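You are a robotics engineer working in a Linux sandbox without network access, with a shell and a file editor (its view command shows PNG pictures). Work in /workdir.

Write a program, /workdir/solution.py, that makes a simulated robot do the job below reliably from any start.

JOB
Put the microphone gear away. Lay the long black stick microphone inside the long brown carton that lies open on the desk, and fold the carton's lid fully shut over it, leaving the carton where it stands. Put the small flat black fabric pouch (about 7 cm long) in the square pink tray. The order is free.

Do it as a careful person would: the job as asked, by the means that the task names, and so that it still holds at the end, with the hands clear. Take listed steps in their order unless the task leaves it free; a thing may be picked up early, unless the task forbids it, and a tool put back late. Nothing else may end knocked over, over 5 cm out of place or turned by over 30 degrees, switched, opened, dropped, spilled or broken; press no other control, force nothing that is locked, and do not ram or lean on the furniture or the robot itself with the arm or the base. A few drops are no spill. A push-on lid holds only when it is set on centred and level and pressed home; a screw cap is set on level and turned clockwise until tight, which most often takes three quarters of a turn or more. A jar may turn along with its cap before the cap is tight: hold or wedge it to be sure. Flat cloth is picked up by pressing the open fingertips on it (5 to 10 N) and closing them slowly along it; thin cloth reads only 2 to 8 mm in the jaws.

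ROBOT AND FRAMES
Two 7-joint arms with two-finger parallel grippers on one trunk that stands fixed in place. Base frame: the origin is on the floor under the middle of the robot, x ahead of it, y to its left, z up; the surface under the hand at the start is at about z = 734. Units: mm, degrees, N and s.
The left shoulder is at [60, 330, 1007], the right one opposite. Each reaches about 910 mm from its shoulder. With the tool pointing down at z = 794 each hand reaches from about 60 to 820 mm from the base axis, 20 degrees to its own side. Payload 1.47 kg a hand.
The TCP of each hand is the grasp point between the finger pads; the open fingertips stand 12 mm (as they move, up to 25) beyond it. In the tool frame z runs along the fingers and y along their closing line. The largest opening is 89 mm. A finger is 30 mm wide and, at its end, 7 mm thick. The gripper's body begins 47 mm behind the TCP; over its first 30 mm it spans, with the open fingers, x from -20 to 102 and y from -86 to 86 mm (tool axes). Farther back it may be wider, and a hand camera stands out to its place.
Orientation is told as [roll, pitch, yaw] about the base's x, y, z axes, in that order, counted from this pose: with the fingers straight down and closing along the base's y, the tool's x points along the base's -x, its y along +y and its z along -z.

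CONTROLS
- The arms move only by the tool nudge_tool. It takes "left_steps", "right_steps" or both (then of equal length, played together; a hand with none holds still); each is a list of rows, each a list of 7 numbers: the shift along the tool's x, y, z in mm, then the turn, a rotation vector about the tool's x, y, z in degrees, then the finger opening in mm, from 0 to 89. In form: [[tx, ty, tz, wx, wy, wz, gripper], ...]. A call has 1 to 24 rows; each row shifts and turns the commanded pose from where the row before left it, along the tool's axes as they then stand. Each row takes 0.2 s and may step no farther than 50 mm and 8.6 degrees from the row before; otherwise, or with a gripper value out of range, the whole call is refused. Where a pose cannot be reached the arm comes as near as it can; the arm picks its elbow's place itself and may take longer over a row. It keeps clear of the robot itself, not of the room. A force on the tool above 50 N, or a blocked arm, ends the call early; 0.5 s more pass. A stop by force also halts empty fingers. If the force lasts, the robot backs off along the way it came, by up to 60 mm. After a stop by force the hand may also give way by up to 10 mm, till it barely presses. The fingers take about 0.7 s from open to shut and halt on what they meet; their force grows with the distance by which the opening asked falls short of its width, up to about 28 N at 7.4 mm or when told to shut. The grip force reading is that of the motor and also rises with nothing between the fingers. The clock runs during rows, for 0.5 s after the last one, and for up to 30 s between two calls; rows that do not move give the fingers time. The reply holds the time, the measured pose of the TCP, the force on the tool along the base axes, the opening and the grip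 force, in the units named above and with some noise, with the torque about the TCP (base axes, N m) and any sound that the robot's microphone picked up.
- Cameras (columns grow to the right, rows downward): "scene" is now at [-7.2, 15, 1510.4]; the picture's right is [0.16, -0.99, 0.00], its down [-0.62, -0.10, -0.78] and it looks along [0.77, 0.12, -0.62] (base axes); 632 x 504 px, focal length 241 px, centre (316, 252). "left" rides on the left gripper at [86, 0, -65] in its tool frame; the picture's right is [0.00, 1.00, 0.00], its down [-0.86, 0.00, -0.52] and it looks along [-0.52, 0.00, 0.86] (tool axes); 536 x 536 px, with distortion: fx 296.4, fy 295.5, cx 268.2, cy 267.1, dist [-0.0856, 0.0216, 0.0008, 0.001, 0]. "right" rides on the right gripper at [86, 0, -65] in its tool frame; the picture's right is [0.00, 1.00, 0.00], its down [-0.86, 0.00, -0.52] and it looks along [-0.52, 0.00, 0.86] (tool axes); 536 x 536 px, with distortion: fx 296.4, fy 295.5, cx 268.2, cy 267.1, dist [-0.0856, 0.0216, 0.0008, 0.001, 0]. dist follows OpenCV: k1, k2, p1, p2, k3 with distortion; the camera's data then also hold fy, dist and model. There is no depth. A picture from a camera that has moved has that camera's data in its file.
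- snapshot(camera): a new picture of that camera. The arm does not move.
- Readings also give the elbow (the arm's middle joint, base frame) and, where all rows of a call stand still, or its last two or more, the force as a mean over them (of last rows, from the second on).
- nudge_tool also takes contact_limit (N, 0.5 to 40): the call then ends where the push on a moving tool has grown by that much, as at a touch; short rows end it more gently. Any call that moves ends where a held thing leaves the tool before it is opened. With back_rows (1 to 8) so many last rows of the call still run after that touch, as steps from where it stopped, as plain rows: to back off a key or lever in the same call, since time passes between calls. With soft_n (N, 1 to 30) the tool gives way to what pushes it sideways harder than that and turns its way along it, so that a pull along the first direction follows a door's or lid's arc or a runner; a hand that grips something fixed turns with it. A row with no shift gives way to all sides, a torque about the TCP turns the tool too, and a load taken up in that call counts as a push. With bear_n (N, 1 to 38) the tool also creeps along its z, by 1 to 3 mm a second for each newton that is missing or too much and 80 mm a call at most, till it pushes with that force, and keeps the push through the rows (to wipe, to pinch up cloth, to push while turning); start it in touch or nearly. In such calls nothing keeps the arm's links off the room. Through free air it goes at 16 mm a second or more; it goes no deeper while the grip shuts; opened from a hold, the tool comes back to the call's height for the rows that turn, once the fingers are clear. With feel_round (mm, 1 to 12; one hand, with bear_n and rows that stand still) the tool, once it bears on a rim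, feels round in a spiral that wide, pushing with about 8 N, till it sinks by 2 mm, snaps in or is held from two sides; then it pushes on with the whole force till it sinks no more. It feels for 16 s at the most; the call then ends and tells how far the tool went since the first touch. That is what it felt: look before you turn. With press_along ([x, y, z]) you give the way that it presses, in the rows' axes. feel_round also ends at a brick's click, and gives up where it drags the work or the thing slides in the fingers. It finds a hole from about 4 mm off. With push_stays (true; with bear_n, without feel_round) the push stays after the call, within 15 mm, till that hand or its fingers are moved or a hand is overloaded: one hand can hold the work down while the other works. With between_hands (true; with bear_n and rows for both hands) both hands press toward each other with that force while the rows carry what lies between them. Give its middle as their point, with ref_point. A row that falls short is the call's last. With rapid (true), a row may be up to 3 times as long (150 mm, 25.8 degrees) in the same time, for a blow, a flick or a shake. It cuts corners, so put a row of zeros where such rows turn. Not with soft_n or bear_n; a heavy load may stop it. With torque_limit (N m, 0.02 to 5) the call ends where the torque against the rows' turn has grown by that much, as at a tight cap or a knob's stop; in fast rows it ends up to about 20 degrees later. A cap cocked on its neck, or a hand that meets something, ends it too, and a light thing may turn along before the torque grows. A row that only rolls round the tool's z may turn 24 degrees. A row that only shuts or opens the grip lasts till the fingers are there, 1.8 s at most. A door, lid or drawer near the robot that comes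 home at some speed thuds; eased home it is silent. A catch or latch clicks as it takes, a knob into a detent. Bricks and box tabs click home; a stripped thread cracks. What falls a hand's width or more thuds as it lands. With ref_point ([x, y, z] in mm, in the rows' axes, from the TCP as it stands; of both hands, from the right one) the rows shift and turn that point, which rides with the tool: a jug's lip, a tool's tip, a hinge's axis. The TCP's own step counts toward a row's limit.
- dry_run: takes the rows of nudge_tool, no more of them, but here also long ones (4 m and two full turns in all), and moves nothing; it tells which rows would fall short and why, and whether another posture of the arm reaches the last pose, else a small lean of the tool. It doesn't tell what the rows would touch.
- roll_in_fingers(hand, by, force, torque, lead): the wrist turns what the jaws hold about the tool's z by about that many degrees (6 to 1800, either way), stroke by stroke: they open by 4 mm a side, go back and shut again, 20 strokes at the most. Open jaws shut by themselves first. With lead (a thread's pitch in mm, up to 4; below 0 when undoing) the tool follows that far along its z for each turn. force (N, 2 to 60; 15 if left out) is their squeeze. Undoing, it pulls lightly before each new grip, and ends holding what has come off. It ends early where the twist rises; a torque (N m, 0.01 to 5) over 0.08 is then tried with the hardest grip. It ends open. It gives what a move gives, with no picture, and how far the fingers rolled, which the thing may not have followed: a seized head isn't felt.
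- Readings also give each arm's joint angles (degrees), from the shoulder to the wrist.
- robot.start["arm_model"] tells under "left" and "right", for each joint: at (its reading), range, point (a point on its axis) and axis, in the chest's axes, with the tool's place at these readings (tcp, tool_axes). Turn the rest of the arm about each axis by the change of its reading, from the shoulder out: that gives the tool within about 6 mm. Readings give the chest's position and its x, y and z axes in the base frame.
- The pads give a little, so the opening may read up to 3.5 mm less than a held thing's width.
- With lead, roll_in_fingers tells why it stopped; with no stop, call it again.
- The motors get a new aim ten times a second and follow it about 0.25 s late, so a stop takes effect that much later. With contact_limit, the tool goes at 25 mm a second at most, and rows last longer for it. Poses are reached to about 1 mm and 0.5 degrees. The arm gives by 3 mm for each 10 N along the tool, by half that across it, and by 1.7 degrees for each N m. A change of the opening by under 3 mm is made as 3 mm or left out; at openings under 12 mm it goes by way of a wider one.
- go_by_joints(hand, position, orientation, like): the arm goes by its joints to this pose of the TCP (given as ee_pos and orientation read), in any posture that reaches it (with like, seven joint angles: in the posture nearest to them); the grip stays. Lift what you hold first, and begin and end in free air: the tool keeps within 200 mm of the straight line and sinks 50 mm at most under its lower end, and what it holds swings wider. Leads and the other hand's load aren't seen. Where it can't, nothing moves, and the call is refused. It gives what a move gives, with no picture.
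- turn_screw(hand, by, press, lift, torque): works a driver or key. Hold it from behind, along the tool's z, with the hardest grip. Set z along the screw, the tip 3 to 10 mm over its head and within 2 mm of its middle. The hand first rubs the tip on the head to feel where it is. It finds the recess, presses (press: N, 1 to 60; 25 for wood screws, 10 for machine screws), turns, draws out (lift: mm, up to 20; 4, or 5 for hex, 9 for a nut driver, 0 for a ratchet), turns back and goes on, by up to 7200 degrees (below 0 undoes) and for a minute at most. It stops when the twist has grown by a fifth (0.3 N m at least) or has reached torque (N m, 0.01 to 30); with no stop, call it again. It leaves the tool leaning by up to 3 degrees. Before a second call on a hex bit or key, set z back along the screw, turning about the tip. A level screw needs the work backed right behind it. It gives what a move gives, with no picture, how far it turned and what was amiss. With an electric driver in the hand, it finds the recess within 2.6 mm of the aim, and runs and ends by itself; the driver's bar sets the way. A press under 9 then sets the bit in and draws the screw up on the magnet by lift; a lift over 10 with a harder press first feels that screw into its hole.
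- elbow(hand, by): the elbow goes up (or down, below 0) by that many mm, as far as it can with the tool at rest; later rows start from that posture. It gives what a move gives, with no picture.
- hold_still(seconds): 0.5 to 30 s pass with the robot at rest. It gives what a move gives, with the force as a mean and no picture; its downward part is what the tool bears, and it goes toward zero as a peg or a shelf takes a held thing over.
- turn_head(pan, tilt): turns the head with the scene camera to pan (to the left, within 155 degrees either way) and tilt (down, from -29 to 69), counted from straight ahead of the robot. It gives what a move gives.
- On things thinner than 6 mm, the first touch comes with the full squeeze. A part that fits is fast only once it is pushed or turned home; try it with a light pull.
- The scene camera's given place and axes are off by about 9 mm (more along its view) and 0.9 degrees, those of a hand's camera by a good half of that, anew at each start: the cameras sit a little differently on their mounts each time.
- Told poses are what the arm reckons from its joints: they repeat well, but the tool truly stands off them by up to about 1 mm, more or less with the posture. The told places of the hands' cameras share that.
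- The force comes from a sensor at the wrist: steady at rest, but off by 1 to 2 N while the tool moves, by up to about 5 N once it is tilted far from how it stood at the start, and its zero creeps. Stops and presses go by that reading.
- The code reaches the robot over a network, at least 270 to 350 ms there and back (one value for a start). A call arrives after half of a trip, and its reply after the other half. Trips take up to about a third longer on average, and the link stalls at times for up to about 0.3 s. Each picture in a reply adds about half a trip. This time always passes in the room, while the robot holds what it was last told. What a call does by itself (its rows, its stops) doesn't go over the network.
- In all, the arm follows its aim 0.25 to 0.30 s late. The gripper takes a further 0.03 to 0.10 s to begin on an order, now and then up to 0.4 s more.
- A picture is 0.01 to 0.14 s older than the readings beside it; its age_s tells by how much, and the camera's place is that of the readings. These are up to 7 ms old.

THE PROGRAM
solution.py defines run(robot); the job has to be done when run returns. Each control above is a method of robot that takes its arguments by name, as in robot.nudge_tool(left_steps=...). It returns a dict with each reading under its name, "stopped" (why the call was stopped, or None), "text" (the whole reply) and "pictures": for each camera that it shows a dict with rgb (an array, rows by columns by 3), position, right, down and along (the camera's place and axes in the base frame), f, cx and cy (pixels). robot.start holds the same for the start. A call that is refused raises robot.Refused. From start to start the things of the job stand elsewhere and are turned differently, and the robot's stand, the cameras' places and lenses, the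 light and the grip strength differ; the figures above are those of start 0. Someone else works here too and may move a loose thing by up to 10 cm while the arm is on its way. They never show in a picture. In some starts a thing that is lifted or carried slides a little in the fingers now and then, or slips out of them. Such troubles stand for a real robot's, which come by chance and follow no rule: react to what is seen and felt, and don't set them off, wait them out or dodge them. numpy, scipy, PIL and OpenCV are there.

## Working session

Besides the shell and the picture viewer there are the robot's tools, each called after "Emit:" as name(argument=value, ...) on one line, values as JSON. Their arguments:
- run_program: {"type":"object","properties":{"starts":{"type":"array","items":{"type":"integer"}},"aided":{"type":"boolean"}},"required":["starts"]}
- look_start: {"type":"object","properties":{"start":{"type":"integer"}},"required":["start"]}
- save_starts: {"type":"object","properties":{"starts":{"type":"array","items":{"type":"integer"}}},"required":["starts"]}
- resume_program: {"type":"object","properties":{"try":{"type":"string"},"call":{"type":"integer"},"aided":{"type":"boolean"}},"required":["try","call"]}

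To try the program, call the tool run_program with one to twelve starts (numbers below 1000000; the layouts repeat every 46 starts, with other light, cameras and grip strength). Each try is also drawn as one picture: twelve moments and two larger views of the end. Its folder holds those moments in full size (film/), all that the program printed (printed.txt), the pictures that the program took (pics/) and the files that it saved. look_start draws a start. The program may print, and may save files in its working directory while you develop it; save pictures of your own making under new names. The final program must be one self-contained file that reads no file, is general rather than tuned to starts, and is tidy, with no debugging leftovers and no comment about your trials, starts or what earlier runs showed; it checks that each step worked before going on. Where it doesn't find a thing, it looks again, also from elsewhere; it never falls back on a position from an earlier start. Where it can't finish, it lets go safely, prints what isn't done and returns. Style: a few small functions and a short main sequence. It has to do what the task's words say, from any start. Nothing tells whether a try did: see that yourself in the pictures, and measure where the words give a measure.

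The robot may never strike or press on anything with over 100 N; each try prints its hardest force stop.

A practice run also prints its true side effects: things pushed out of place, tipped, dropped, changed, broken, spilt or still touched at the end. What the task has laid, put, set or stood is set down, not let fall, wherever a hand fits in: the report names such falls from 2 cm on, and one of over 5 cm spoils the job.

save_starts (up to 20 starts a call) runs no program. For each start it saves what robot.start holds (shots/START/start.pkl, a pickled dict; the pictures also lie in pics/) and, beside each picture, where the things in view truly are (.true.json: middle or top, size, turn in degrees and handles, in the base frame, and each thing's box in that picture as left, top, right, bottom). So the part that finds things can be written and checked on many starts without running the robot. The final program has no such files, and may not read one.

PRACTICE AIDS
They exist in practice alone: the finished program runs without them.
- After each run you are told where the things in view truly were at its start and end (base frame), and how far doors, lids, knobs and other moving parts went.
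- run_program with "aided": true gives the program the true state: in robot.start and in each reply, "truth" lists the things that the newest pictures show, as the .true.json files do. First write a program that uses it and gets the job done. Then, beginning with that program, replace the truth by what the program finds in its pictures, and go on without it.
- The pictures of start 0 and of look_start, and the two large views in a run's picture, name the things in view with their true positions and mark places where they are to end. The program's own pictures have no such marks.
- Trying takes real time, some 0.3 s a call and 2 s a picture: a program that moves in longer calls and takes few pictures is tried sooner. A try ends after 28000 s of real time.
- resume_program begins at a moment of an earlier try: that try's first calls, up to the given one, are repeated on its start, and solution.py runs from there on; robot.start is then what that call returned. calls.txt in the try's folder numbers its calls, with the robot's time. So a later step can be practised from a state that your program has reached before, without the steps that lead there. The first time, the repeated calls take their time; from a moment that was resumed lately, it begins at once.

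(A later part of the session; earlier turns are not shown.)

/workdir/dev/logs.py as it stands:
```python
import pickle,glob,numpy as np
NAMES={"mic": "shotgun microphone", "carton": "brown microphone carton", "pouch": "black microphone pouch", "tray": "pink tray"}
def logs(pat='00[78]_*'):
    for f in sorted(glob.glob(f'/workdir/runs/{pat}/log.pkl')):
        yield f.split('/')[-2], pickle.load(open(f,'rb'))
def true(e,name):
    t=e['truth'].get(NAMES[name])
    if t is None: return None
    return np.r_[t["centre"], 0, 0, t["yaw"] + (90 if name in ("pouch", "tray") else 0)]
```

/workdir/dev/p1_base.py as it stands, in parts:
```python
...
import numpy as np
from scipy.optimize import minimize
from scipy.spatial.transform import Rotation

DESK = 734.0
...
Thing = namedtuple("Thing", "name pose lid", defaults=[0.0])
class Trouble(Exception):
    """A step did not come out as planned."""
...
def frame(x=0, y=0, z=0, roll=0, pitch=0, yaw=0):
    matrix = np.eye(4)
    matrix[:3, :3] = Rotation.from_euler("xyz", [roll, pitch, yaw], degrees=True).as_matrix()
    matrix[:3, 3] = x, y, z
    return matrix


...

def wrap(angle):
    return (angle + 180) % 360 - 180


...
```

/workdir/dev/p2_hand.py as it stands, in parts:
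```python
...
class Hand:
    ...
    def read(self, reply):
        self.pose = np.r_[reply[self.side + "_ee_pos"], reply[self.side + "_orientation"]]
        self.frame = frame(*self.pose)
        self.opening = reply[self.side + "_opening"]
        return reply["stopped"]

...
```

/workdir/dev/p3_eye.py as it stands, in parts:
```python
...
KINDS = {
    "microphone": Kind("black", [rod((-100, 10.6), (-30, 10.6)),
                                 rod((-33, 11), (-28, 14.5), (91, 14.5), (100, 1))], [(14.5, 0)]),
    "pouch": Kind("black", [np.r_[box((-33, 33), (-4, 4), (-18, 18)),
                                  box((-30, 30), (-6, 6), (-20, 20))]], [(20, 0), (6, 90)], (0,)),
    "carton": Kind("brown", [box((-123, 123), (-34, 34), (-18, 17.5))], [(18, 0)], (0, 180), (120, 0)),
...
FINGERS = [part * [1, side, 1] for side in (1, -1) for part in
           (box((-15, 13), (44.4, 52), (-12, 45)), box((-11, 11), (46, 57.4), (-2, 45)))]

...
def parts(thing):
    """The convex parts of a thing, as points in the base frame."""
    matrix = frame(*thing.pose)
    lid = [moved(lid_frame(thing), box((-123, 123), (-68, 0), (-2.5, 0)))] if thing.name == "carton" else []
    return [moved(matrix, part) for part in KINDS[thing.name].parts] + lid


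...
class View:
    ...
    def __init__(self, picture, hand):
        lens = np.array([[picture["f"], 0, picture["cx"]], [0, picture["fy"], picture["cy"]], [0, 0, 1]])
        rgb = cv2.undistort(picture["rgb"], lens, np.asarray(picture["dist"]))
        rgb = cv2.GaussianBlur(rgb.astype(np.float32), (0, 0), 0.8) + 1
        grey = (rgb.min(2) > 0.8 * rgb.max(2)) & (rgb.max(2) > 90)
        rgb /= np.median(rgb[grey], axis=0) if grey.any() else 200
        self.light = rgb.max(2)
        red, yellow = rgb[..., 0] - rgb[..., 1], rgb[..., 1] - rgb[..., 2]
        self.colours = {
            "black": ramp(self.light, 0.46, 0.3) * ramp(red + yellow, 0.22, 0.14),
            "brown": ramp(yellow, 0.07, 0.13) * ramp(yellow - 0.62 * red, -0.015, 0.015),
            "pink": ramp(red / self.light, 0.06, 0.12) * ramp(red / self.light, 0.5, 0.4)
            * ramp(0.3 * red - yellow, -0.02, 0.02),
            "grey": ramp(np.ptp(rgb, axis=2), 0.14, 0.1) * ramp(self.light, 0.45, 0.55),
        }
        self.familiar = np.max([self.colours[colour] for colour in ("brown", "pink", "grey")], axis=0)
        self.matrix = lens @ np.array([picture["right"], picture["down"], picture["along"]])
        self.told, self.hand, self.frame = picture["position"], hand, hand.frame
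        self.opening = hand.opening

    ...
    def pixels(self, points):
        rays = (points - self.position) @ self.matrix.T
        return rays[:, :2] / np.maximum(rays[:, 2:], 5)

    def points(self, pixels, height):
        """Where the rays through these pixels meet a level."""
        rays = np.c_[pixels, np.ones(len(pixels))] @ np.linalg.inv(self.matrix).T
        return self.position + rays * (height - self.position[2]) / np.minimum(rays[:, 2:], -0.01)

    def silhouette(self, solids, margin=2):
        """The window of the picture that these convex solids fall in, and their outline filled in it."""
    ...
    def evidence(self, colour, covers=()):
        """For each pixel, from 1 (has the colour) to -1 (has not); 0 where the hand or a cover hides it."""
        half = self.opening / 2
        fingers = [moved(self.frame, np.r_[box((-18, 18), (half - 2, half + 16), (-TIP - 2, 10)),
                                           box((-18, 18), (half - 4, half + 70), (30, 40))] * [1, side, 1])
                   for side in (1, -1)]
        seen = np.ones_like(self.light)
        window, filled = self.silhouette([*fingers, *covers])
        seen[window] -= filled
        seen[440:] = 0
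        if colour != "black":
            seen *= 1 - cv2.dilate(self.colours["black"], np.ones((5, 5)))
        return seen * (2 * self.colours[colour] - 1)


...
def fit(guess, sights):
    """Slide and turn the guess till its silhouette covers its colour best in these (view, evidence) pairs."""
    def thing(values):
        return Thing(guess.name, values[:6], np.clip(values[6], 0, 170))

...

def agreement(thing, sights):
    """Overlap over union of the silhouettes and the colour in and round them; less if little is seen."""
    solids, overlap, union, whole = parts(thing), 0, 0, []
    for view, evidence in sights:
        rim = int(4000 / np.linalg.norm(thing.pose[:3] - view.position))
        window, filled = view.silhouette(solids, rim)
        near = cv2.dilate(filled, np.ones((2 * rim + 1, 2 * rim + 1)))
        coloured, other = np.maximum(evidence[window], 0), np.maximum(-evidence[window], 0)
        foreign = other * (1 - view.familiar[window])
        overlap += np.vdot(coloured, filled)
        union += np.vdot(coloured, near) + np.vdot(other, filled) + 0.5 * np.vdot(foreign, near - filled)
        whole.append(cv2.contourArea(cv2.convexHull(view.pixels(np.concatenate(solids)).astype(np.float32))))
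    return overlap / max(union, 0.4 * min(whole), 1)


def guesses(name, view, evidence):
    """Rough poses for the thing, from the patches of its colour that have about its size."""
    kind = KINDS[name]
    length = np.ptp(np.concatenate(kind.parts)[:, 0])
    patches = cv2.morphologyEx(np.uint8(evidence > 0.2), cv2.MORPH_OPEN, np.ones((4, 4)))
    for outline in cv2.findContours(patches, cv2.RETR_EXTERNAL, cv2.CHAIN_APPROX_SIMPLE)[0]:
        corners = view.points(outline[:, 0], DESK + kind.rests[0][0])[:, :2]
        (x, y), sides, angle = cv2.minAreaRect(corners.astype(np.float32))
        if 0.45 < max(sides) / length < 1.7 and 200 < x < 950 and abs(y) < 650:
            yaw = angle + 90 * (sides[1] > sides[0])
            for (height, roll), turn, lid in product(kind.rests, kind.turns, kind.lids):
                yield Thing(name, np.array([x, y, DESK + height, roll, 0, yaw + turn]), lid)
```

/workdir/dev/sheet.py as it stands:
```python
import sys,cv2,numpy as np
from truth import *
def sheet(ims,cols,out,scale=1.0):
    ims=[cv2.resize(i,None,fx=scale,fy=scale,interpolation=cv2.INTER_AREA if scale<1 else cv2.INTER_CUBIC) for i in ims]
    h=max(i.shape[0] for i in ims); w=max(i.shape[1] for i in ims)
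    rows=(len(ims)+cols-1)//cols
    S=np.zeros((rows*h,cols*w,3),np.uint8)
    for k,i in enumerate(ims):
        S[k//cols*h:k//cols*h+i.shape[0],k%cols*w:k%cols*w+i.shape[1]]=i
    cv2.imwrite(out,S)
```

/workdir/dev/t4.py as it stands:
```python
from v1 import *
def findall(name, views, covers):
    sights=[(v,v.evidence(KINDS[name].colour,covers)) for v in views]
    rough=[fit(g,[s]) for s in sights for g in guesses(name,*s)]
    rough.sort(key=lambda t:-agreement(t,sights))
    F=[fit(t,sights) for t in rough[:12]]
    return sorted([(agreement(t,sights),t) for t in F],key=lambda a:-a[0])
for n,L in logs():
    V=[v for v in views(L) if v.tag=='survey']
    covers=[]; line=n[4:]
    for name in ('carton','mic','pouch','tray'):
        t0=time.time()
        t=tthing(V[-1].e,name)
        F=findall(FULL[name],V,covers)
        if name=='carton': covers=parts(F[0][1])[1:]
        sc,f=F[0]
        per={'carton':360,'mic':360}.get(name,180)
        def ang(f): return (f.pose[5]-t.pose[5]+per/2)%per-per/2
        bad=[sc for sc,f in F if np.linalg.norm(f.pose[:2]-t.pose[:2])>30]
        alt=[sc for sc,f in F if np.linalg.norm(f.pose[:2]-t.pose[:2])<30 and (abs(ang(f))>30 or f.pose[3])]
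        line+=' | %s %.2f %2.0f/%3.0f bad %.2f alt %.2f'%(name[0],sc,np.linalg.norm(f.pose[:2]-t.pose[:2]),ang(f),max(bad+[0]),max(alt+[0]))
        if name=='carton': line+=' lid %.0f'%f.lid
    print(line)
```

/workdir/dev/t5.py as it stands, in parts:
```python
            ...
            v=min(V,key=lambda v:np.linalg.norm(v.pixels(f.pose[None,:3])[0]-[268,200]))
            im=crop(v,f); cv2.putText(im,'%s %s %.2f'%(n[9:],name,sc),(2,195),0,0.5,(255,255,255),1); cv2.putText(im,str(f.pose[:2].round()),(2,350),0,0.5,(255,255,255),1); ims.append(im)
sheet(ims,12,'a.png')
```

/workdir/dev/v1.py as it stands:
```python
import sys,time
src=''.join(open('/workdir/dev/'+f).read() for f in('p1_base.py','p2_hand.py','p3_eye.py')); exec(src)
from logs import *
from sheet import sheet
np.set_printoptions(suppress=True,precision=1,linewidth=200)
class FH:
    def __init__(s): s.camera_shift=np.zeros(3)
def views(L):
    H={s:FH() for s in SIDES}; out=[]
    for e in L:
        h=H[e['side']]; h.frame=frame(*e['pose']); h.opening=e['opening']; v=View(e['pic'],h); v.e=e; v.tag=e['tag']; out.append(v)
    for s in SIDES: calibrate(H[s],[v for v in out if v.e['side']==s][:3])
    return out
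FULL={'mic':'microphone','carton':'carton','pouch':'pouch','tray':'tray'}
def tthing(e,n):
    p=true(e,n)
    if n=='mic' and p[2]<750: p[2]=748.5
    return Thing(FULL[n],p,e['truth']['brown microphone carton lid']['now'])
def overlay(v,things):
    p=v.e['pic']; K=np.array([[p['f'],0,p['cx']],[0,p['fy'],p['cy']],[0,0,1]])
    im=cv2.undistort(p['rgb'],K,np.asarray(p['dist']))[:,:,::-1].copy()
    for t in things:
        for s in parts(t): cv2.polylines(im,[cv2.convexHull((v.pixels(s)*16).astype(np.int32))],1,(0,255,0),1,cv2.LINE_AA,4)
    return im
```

View /workdir/dev/a.png

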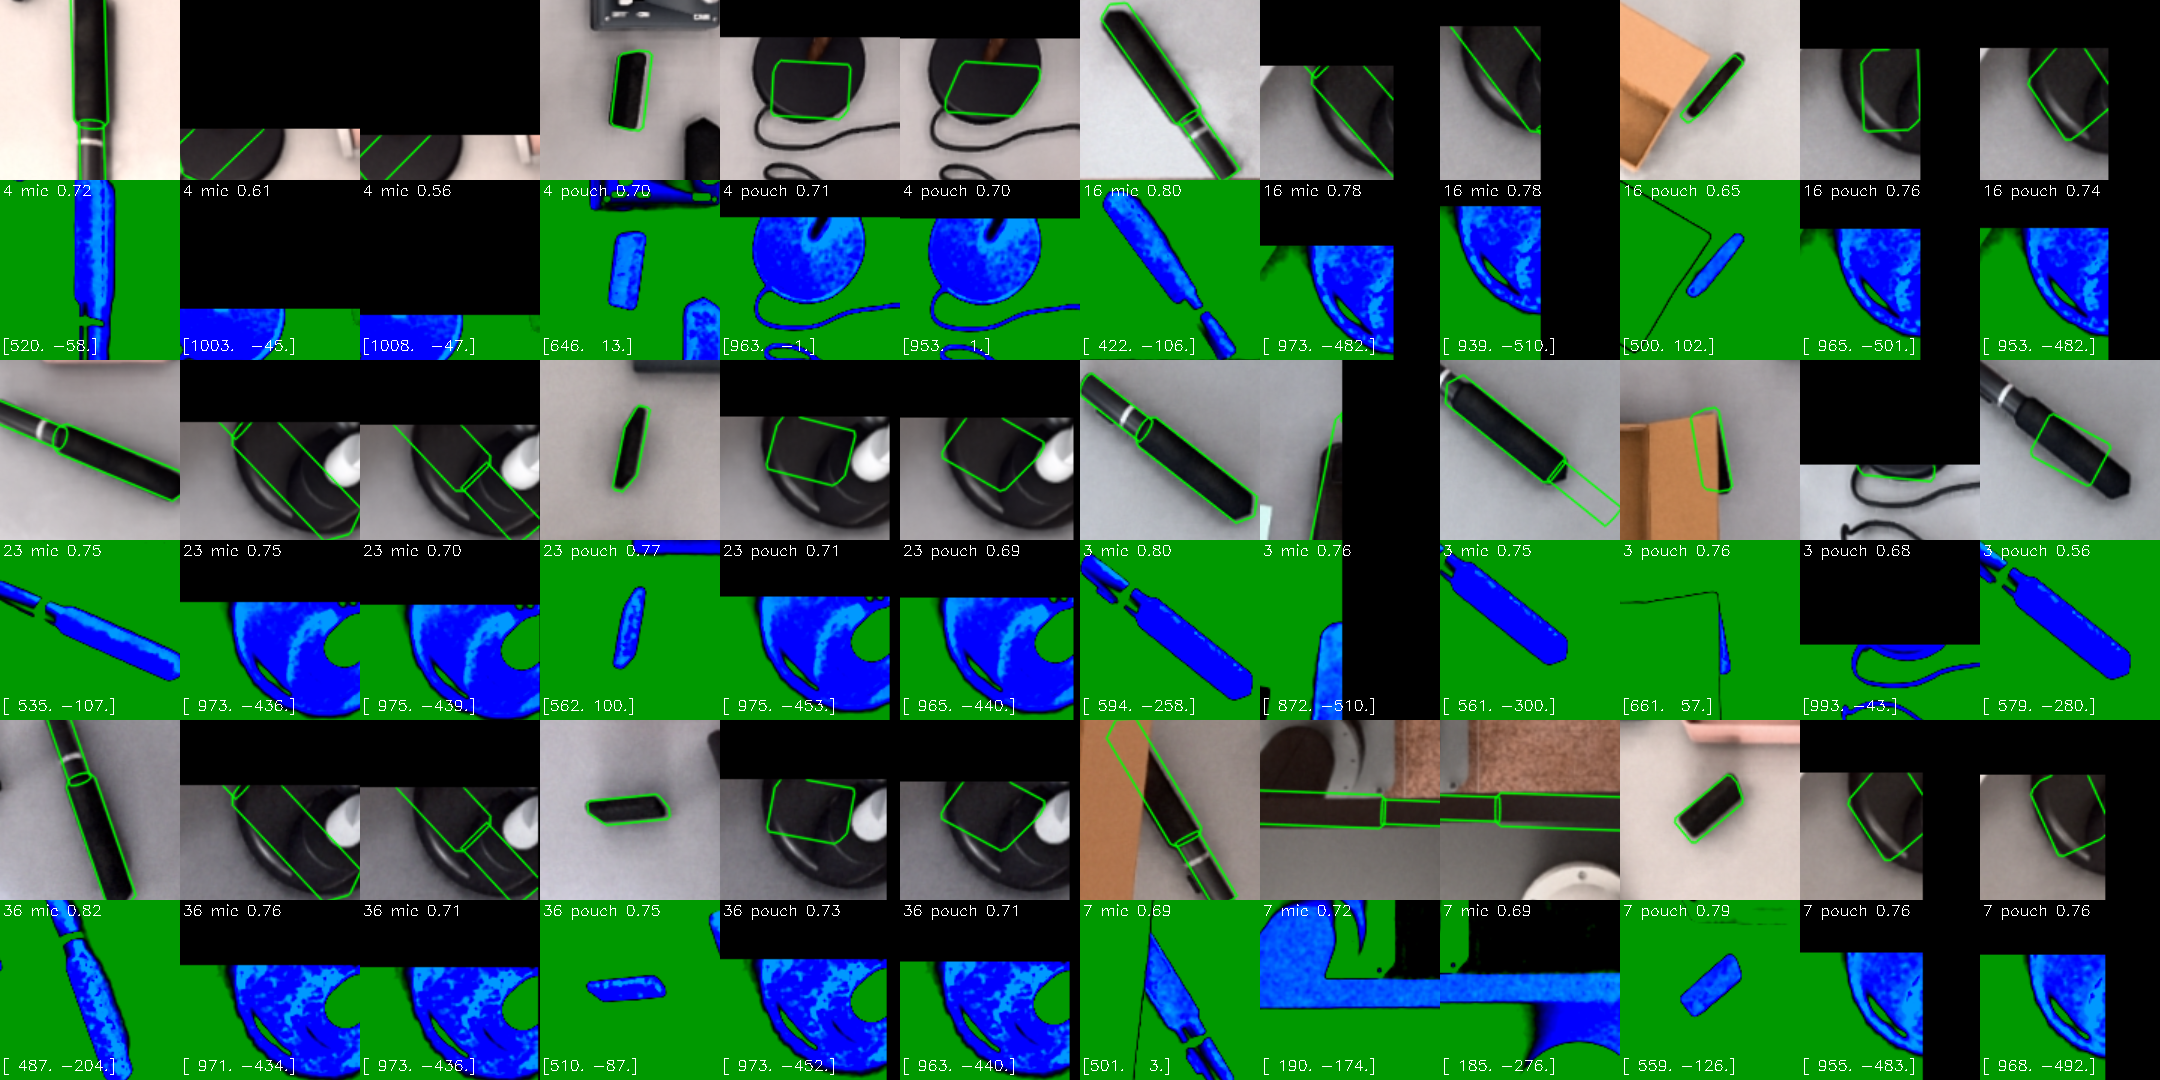

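```bash
cd /workdir/dev; python - <<'E'
s=open('p3_eye.py').read()
a=s.index('def agreement'); b=s.index('def guesses')
s=s[:a]+'''def agreement(thing, sights):
    """From 0 to 1, how well the thing's colour fills its silhouettes while the ground round them is bare."""
    solids, sums = parts(thing), np.zeros(5)
    for view, evidence in sights:
        rim = int(1 + 1500 / np.linalg.norm(thing.pose[:3] - view.position))
        window, filled = view.silhouette(solids, 4 * rim)
        near, far = (cv2.dilate(filled, np.ones((2 * k + 1, 2 * k + 1))) for k in (rim, 4 * rim))
        coloured, other = np.maximum(evidence[window], 0), np.maximum(-evidence[window], 0)
        whole = cv2.contourArea(cv2.convexHull(view.pixels(np.concatenate(solids)).astype(np.float32)))
        sums += [np.vdot(coloured, filled), np.vdot(coloured, near) + np.vdot(other, filled),
                 np.vdot(coloured + other * (1 - view.ground[window]), far - near),
                 np.vdot(coloured + other, far - near), np.vdot(coloured + other, filled) / (whole + 1)]
    overlap, union, spill, ring, share_seen = sums
    return overlap / (union + 1) * (1 - spill / (ring + 1)) ** 2 * min(1, share_seen / 0.55)


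'''+s[b:]
s=s.replace('self.familiar','self.ground').replace('200 < x < 950','250 < x < 900')
open('p3_eye.py','w').write(s)
E
time python t4.py
```

```text
start0 | c 0.90  5/ -0 bad 0.20 alt 0.50 lid 119 | m 0.83  5/ -0 bad 0.45 alt 0.71 | p 0.63  6/  1 bad 0.44 alt 0.38 | t 0.96  7/ -0 bad 0.45 alt 0.67
start2 | c 0.77  1/  0 bad 0.00 alt 0.55 lid 118 | m 0.73  3/  0 bad 0.50 alt 0.64 | p 0.83  2/ -1 bad 0.54 alt 0.53 | t 0.95  1/  0 bad 0.60 alt 0.65
start4 | c 0.89  7/ -0 bad 0.57 alt 0.31 lid 118 | m 0.63  4/  2 bad 0.45 alt 0.58 | p 0.61  6/  2 bad 0.48 alt 0.51 | t 0.96  3/  0 bad 0.48 alt 0.69
start14 | c 0.92  2/  1 bad 0.43 alt 0.15 lid 120 | m 0.88  5/  0 bad 0.49 alt 0.80 | p 0.80  2/ -1 bad 0.55 alt 0.50 | t 0.93  3/  0 bad 0.45 alt 0.63
start15 | c 0.82  7/  0 bad 0.67 alt 0.34 lid 117 | m 0.83  3/ -0 bad 0.44 alt 0.76 | p 0.79  4/ -0 bad 0.52 alt 0.59 | t 0.95  4/ -0 bad 0.31 alt 0.67
start16 | c 0.72  8/ -1 bad 0.00 alt 0.38 lid 117 | m 0.75  5/  0 bad 0.68 alt 0.65 | p 0.60  1/ -2 bad 0.53 alt 0.47 | t 0.94  2/ -0 bad 0.46 alt 0.64
start22 | c 0.97  5/ -1 bad 0.59 alt 0.40 lid 117 | m 0.61  1/ -0 bad 0.59 alt 0.59 | p 0.77  5/  1 bad 0.52 alt 0.44 | t 0.96  2/ -0 bad 0.60 alt 0.67
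start23 | c 0.63  1/  0 bad 0.00 alt 0.47 lid 119 | m 0.75  1/  1 bad 0.42 alt 0.67 | p 0.78  1/ -2 bad 0.44 alt 0.57 | t 0.96  1/ -0 bad 0.34 alt 0.65
start3 | c 0.73  1/ -0 bad 0.58 alt 0.34 lid 119 | m 0.82  2/ -0 bad 0.72 alt 0.70 | p 0.70  3/ -1 bad 0.44 alt 0.50 | t 0.97  3/ -0 bad 0.15 alt 0.65
start36 | c 0.85  2/  0 bad 0.63 alt 0.57 lid 119 | m 0.85  2/ -1 bad 0.45 alt 0.75 | p 0.71  5/  1 bad 0.49 alt 0.39 | t 0.95  6/ -0 bad 0.36 alt 0.70
start7 | c 0.92  3/  1 bad 0.74 alt 0.48 lid 118 | m 0.66  9/ -0 bad 0.45 alt 0.61 | p 0.79  5/ -1 bad 0.51 alt 0.43 | t 0.96  6/  1 bad 0.40 alt 0.68
start8 | c 0.94  2/  0 bad 0.00 alt 0.55 lid 119 | m 0.72  4/  1 bad 0.39 alt 0.66 | p 0.69  2/ -2 bad 0.45 alt 0.34 | t 0.97  3/ -0 bad 0.35 alt 0.62
start9 | c 0.83  4/  1 bad 0.66 alt 0.47 lid 118 | m 0.78  1/  0 bad 0.50 alt 0.69 | p 0.78  2/ -3 bad 0.55 alt 0.45 | t 0.95  3/  0 bad 0.28 alt 0.68
real	1m3.888s
user	1m1.811s
sys	0m1.098s
```

```bash
cd /workdir/dev; sed -i 's/box((-15, 13), (44.4, 52), (-12, 45)), box((-11, 11), (46, 57.4), (-2, 45))/box((-13, 15), (44.4, 52), (-12, 45)), box((-9, 13), (46, 57.4), (-2, 45))/' p3_eye.py
cat > t3.py <<'E'
from v1 import *
import collections
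R=collections.defaultdict(list); SH=[]
t0=time.time()
for n,L in logs():
    V=views(L); SH+= [V[0].hand.camera_shift,V[1].hand.camera_shift]
    for i,v in enumerate(V):
        for tag,name,k in(('mic','mic',1),('miclow','mic',1),('miclow','mic',2),('carton','carton',1),('cartonlow','carton',2),('laid','carton',1),('laid','mic',1),('lid','carton',1),('shut','carton',1),('pouch','pouch',1),('pouchlow','pouch',1),('pouchlow','pouch',2),('tray','tray',1)):
            if v.tag!=tag: continue
            t=tthing(v.e,name); g=Thing(t.name,t.pose+[3,-3,0,0,0,2],t.lid+3)
            cov=[] if name=='carton' else parts(tthing(v.e,'carton'))[1:]
            S=[(u,u.evidence(KINDS[t.name].colour,cov)) for u in V[i-k+1:i+1]]
            f=fit(g,S); sc=agreement(f,S)
            H=frame(yaw=v.e['pose'][5])[:3,:3]
            R[tag,name,k].append(np.r_[(H.T@(f.pose-t.pose)[:3])[:2],(f.pose-t.pose)[5],f.lid-t.lid if name=='carton' else 0,sc*100])
print(time.time()-t0,np.mean(SH,0),np.std(SH,0))
for k,r in R.items():
    r=np.array(r); print(k,len(r),'mean',r.mean(0),'sd',r.std(0)[:-1],'max',np.abs(r).max(0)[:-1],'minscore',r[:,-1].min().round())
E
python t3.py
cat > s2.py <<'E'
from v1 import *
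ims=[]
for n,L in logs():
    if n[4:] not in('start4','start22','start16','start9'): continue
    V=views(L)
    for v in V:
        for tag,name in(('mic','mic'),('miclow','mic'),('pouch','pouch'),('laid','mic')):
            if v.tag!=tag: continue
            t=tthing(v.e,name); S=[(v,v.evidence('black'))]; f=fit(t,S)
            im=overlay(v,[f]); im[...,2]=np.maximum(im[...,2],(v.colours['black']*130).astype(np.uint8))
            cv2.putText(im,'%s %s %.2f'%(n,tag,agreement(f,S)),(5,20),0,0.6,(0,0,255),2); ims.append(im[:440,100:436])
sheet(ims,6,'a.png')
E
python s2.py
```

```text
27.44449472427368 [-1.2  0.2 -0.4] [4.6 3.2 4.8]
('pouch', 'pouch', 1) 11 mean [-0.1  0.3  0.2  0.  83.8] sd [1.  0.8 0.9 0. ] max [2.5 1.6 1.4 0. ] minscore 70.0
('pouchlow', 'pouch', 1) 11 mean [-0.5  0.4 -0.2  0.  83.3] sd [1.5 0.6 0.9 0. ] max [2.9 1.6 2.6 0. ] minscore 77.0
('pouchlow', 'pouch', 2) 11 mean [-0.2  0.4 -0.2  0.  83.4] sd [1.3 0.6 0.9 0. ] max [2.3 1.4 2.5 0. ] minscore 75.0
('tray', 'tray', 1) 11 mean [-0.2  0.5  0.3  0.  83.8] sd [2.5 0.9 0.3 0. ] max [4.3 2.1 0.8 0. ] minscore 42.0
('mic', 'mic', 1) 10 mean [ 0.7  1.4  0.2  0.  75.9] sd [1.3 1.1 0.9 0. ] max [2.3 3.2 1.6 0. ] minscore 58.0
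('miclow', 'mic', 1) 10 mean [ 0.7  1.2  0.1  0.  71.1] sd [1.3 1.  0.9 0. ] max [2.2 2.6 1.4 0. ] minscore 52.0
('miclow', 'mic', 2) 10 mean [ 0.6  1.3  0.1  0.  73. ] sd [1.3 1.  0.8 0. ] max [2.2 2.8 1.3 0. ] minscore 55.0
('carton', 'carton', 1) 9 mean [ 0.7 -0.  -0.1 -2.1 54. ] sd [0.9 1.3 0.4 2.3] max [2.1 2.2 0.7 4.5] minscore 27.0
('cartonlow', 'carton', 2) 9 mean [ 0.8 -0.2 -0.1 -3.3 77.6] sd [0.8 0.5 0.4 1.1] max [1.9 1.  0.6 4.8] minscore 55.0
('laid', 'carton', 1) 9 mean [ 1.2 -0.1 -0.  -3.  74.8] sd [1.  0.8 0.3 1.1] max [3.2 1.3 0.6 4.9] minscore 41.0
('laid', 'mic', 1) 9 mean [ 1.5  0.1 -0.3  0.  84.6] sd [1.2 0.5 0.6 0. ] max [2.9 1.1 1.4 0. ] minscore 74.0
('lid', 'carton', 1) 9 mean [-0.6  0.8 -0.2  5.3 42.9] sd [2.  1.8 0.3 6. ] max [ 3.6  4.5  0.6 12.2] minscore 6.0
('shut', 'carton', 1) 9 mean [ 0.1  0.2  0.   0.  81.2] sd [2.1 1.3 0.5 0. ] max [4.5 3.  0.8 0. ] minscore 63.0
```

View /workdir/dev/a.png

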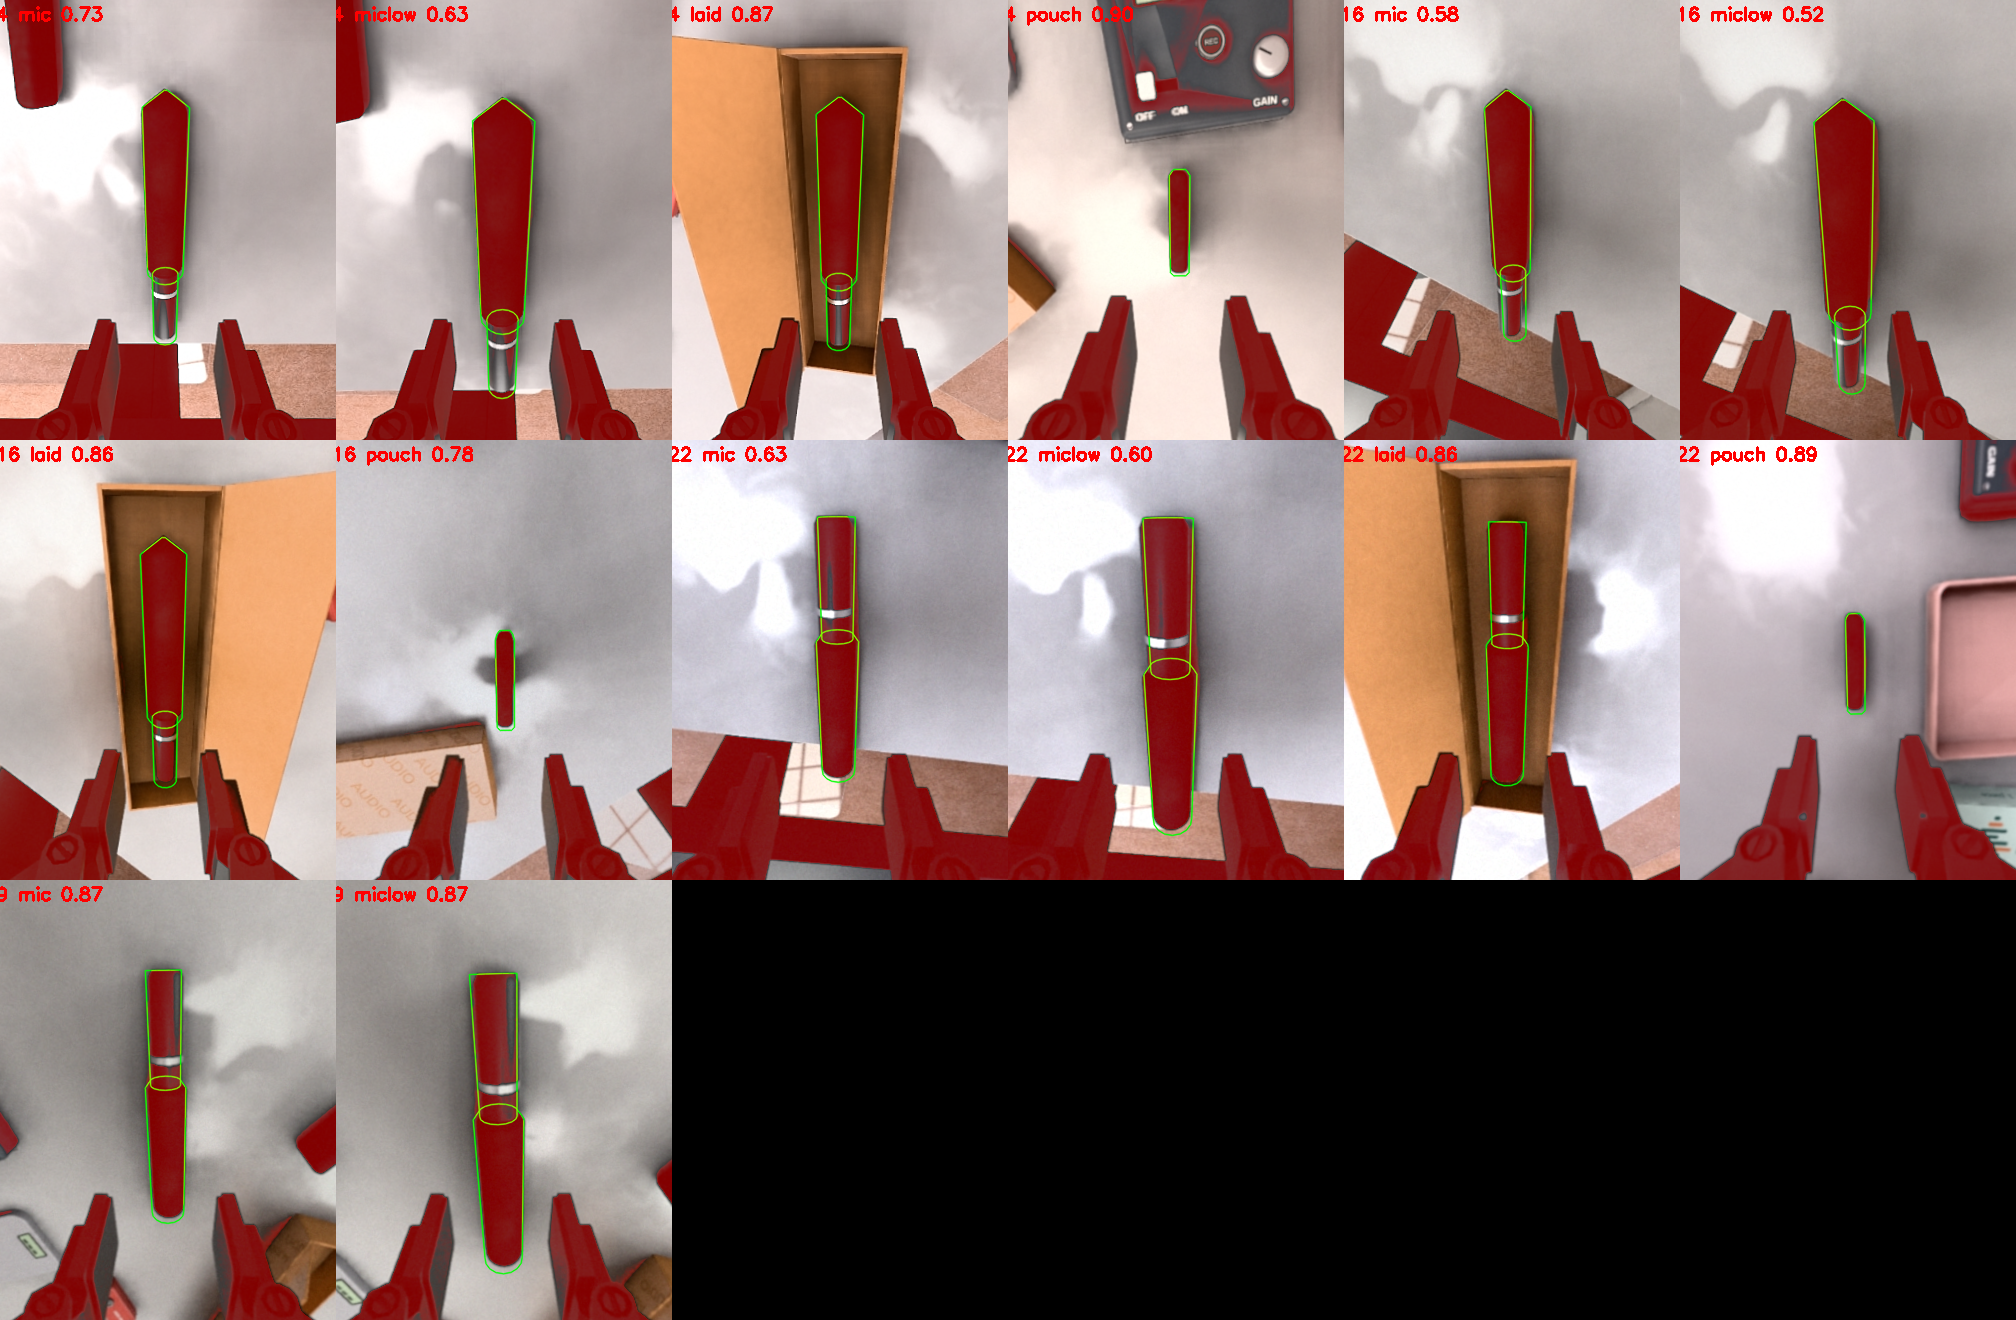

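```bash
cd /workdir/dev; python - <<'E'
s=open('p3_eye.py').read()
s=s.replace('min(1, share_seen / 0.55)','min(1, 4 * share_seen / len(sights))')
s+='''

def find(name, views, covers=(), known=None, within=np.inf):
    """The thing's likeliest pose in these views, no farther than within from where it was known to be."""
    sights = [(view, view.evidence(KINDS[name].colour, covers)) for view in views]
    rough = [fit(guess, [sight]) for sight in sights for guess in guesses(name, *sight)
             if not known or gap(guess.pose, known.pose) < within]
    rough = sorted(rough, key=lambda thing: agreement(thing, sights))[-6:] + [known] * bool(known)
    fits = [fit(thing, sights) for thing in rough]
    scores = [agreement(thing, sights) for thing in fits]
    if max(scores, default=0) < 0.4:
        raise Trouble(f"the {name} is not to be seen")
    return fits[np.argmax(scores)]
'''
open('p3_eye.py','w').write(s)
s=open('p1_base.py').read()
s=s.replace('def wrap(angle)','''def gap(one, other):
    """The level distance between two poses or points."""
    return np.hypot(one[0] - other[0], one[1] - other[1])


def wrap(angle)''')
open('p1_base.py','w').write(s)
E
cat > t6.py <<'E'
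from v1 import *
import collections
R=collections.defaultdict(list)
for n,L in logs():
    V=views(L)
    for i,v in enumerate(V):
        for tag,name,k in(('mic','mic',1),('miclow','mic',2),('carton','carton',1),('cartonlow','carton',2),('laid','carton',1),('laid','mic',1),('lid','carton',1),('shut','carton',1),('pouch','pouch',1),('pouchlow','pouch',2),('tray','tray',1),('put','pouch',1)):
            if v.tag!=tag: continue
            t=tthing(v.e,name)
            cov=[] if name=='carton' else parts(tthing(v.e,'carton'))[1:]
            S=[(u,u.evidence(KINDS[t.name].colour,cov)) for u in V[i-k+1:i+1]]
            F=[fit(fit(g,[s]),S) for s in S for g in guesses(t.name,*s) if gap(g.pose,t.pose)<170]
            per=360 if name=='carton' and tag!='shut' else 180
            ok=lambda f: gap(f.pose,t.pose)<10 and abs((f.pose[5]-t.pose[5]+per/2)%per-per/2)<10 and not f.pose[3]
            R[tag,name,k].append((max([agreement(f,S) for f in F if ok(f)]+[0]),agreement(fit(t,S),S),max([agreement(f,S) for f in F if not ok(f)]+[0])))
for k,r in R.items():
    print(k,' '.join('%.0f/%.0f/%.0f'%tuple(100*np.array(a)) for a in r))
E
time python t6.py
```

```text
('pouch', 'pouch', 1) 85/85/42 89/90/38 89/89/36 80/80/44 79/79/31 89/89/54 87/88/36 86/86/43 84/84/41 84/84/42 72/70/83
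('pouchlow', 'pouch', 2) 84/84/41 82/82/34 90/90/37 80/79/45 80/81/33 88/88/66 88/88/38 83/84/44 83/83/42 85/85/56 75/74/81
('tray', 'tray', 1) 45/45/41 84/84/68 92/92/67 97/97/71 93/93/70 86/86/74 96/96/69 97/97/71 93/93/66 97/97/70 44/44/33
('put', 'pouch', 1) 77/75/29 84/83/34 82/81/32 88/87/38 84/82/32 75/75/29 87/85/32 82/80/75 83/82/31 81/79/30 59/59/44
('mic', 'mic', 1) 58/58/0 74/73/0 87/87/0 90/90/0 58/58/0 63/63/0 83/83/0 82/82/0 77/77/73 87/87/39
('miclow', 'mic', 2) 57/57/16 68/68/0 84/84/27 86/86/0 55/55/16 61/61/7 83/83/0 77/77/0 73/73/72 87/87/41
('carton', 'carton', 1) 0/40/62 67/71/50 64/65/78 94/94/93 68/70/51 61/67/61 35/36/20 85/85/91 97/97/99
('cartonlow', 'carton', 2) 55/55/23 81/84/54 56/73/54 95/95/57 83/83/50 57/79/69 37/56/14 75/75/43 97/97/68
('laid', 'carton', 1) 51/51/32 73/76/62 77/84/46 84/89/63 74/74/65 70/74/42 41/41/31 92/92/59 92/92/58
('laid', 'mic', 1) 92/90/0 88/86/0 76/74/71 86/83/0 88/86/0 87/86/0 90/88/0 84/83/0 85/84/0
('lid', 'carton', 1) 8/8/4 57/65/55 63/79/63 64/65/39 49/65/41 53/61/53 13/14/9 83/83/55 82/80/45
('shut', 'carton', 1) 82/81/0 92/92/0 84/84/0 63/63/0 93/93/0 90/89/0 69/64/0 88/88/0 76/76/0
real	1m6.616s
user	1m5.450s
sys	0m0.770s
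```

```bash
cd /workdir/dev; cat > s2.py <<'E'
from v1 import *
ims=[]
for n,L in logs():
    V=views(L)
    for v in V:
        for tag,name in(('carton','carton'),('lid','carton'),('tray','tray'),('pouch','pouch')):
            if v.tag!=tag: continue
            t=tthing(v.e,name); c=KINDS[t.name].colour; cov=[] if name=='carton' else parts(tthing(v.e,'carton'))[1:]
            S=[(v,v.evidence(c,cov))]; f=fit(t,S); sc=agreement(f,S)
            if sc>(0.75 if name=='pouch' else 0.6): continue
            im=overlay(v,[f]); e=S[0][1]
            cv2.putText(im,'%s %s %.2f'%(n,tag,sc),(5,20),0,0.6,(0,0,255),2); ims.append(im[:440]); ims.append(np.dstack([(e*127+128).astype(np.uint8)]*3)[:440])
sheet(ims,6,'a.png',0.66)
E
python s2.py
```

```text
(no output)
```

View /workdir/dev/a.png

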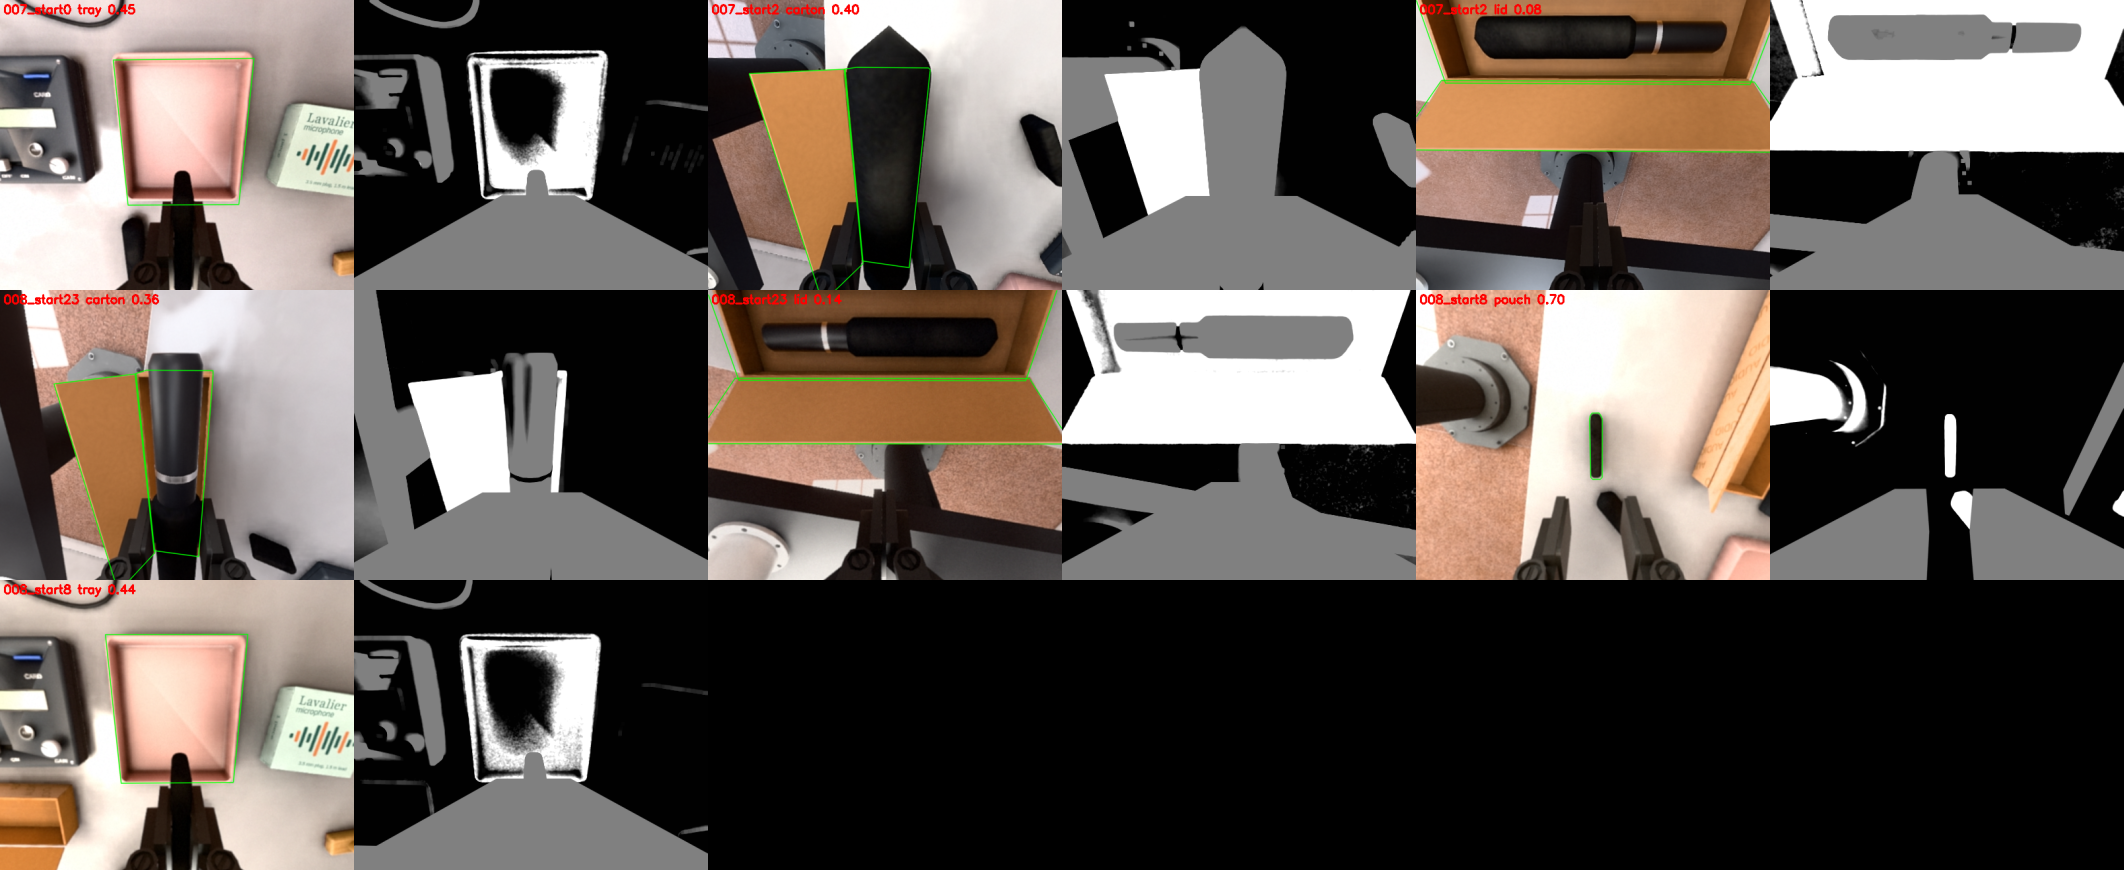

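```bash
cd /workdir/dev; python - <<'E'
s=open('p3_eye.py').read()
a=s.index('def agreement'); b=s.index('def guesses')
s=s[:a]+'''def agreement(thing, sights):
    """How well the thing's colour fills its silhouettes, and how bare the ground round them is; 0 to 1."""
    solids, sums = parts(thing), np.zeros(5)
    for view, evidence in sights:
        rim = int(1 + 1500 / np.linalg.norm(thing.pose[:3] - view.position))
        window, filled = view.silhouette(solids, 4 * rim)
        near, far = (cv2.dilate(filled, np.ones((2 * k + 1, 2 * k + 1))) for k in (rim, 4 * rim))
        coloured, other = np.maximum(evidence[window], 0), np.maximum(-evidence[window], 0)
        whole = cv2.contourArea(cv2.convexHull(view.pixels(np.concatenate(solids)).astype(np.float32)))
        sums += [np.vdot(coloured, filled), np.vdot(coloured, near) + np.vdot(other, filled),
                 np.vdot(other * view.ground[window], far - near), np.vdot(coloured + other, far - near),
                 np.vdot(coloured + other, filled) / (whole + 1)]
    overlap, union, bare, ring, share_seen = sums
    return overlap / (union + 1) * min(1, 4 * share_seen / len(sights)), bare / (ring + 1)


'''+s[b:s.index('def find')]+'''def find(name, views, covers, known):
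    """The thing as these views show it best, or None; its last known pose is one of the guesses."""
    def score(thing):
        overlap, bare = agreement(thing, sights)
        return overlap * bare ** 2

    sights = [(view, view.evidence(KINDS[name].colour, covers)) for view in views]
    rough = sorted((fit(guess, [sight]) for sight in sights for guess in guesses(name, *sight)), key=score)
    best = max((fit(thing, sights) for thing in [known, *rough[-6:]] if thing), key=score, default=None)
    return best if best and score(best) > 0.45 else None


def find_again(thing, views, covers):
    """Correct the thing's pose from near by."""
    sights = [(view, view.evidence(KINDS[thing.name].colour, covers)) for view in views]
    now = fit(thing, sights)
    if agreement(now, sights)[0] < 0.55 or gap(now.pose, thing.pose) > 25 or abs(now.pose - thing.pose)[5] > 15:
        raise Trouble(f"the {thing.name} is not where it was")
    return now


def chart(views):
    """The desk's front edge, and points over it through and under which no view shows the bare desk."""
    grid = np.moveaxis(np.mgrid[250:900:10, -600:600:10, DESK:DESK + 100:10], 0, -1)
    bare = np.zeros(grid.shape[:3], bool)
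    for view in views:
        columns, rows = view.pixels(grid.reshape(-1, 3)).T
        bare |= map_coordinates(view.evidence("grey"), [rows, columns], order=0).reshape(bare.shape) > 0
    edge = np.argmax(bare[:, :, 0].mean(1) > 0.5)
    return grid[edge, 0, 0, 0], grid[edge + 2:][np.logical_and.accumulate(~bare[edge + 2:], axis=2)]
'''
s=s.replace('''        grey = (rgb.min''','''        self.glare = rgb[..., 0] > 248
        grey = (rgb.min''')
s=s.replace('''        return seen * (2''','''        if colour == "pink":
            seen[self.glare] = 0
        return seen * (2''')
open('p3_eye.py','w').write(s)
s=open('p1_base.py').read()
s=s.replace('from scipy.optimize','from scipy.ndimage import map_coordinates\nfrom scipy.optimize').replace('from scipy.spatial.transform','from scipy.spatial import KDTree\nfrom scipy.spatial.transform')
open('p1_base.py','w').write(s)
E
cat > t7.py <<'E'
from v1 import *
ims=[]
for n,L in logs():
    V=[v for v in views(L) if v.tag=='survey']
    edge,P=chart(V)
    im=np.zeros((65,120),np.uint8)
    for p in P: i,j=int((p[0]-250)/10),int((p[1]+600)/10); im[i,j]=max(im[i,j],(p[2]-DESK+10)*2.5)
    im=cv2.applyColorMap(cv2.resize(im[::-1,::-1],None,fx=4,fy=4,interpolation=0),cv2.COLORMAP_TURBO)
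    cv2.putText(im,'%s edge %d tray %d'%(n,edge,tthing(V[0].e,'tray').pose[0]),(5,250),0,0.5,(255,255,255),1); ims.append(im)
    # false pouches
    cov=parts(tthing(V[-1].e,'carton'))[1:]+parts(tthing(V[-1].e,'mic'))
    S=[(v,v.evidence('black',cov)) for v in V]; t=tthing(V[-1].e,'pouch')
    sc=lambda f:(lambda a:a[0]*a[1]**2)(agreement(f,S))
    F=sorted([fit(g,[s]) for s in S for g in guesses('pouch',*s)],key=sc)[-8:]; F=[fit(f,S) for f in F]
    print(n,'%.2f'%max(sc(f) for f in F if gap(f.pose,t.pose)<20),[(round(sc(f),2),f.pose[:2].round().tolist()) for f in sorted(F,key=sc) if gap(f.pose,t.pose)>20][-2:],len(P))
sheet(ims,4,'a.png')
E
time python t7.py
```

```text
007_start0 0.69 [(np.float64(0.38), [855.0, 4.0]), (np.float64(0.38), [865.0, 6.0])] 9393
007_start2 0.82 [(np.float64(0.39), [801.0, 1.0])] 9180Traceback (most recent call last):
  File "/workdir/dev/t7.py", line 9, in <module>
    cv2.putText(im,'%s edge %d tray %d'%(n,edge,tthing(V[0].e,'tray').pose[0]),(5,250),0,0.5,(255,255,255),1); ims.append(im)
                                                ~~~~~~~~~~~~~~~~~~~~~~~~~~^^^
TypeError: 'NoneType' object is not subscriptable

real	0m7.278s
user	0m6.838s
sys	0m0.390s
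```

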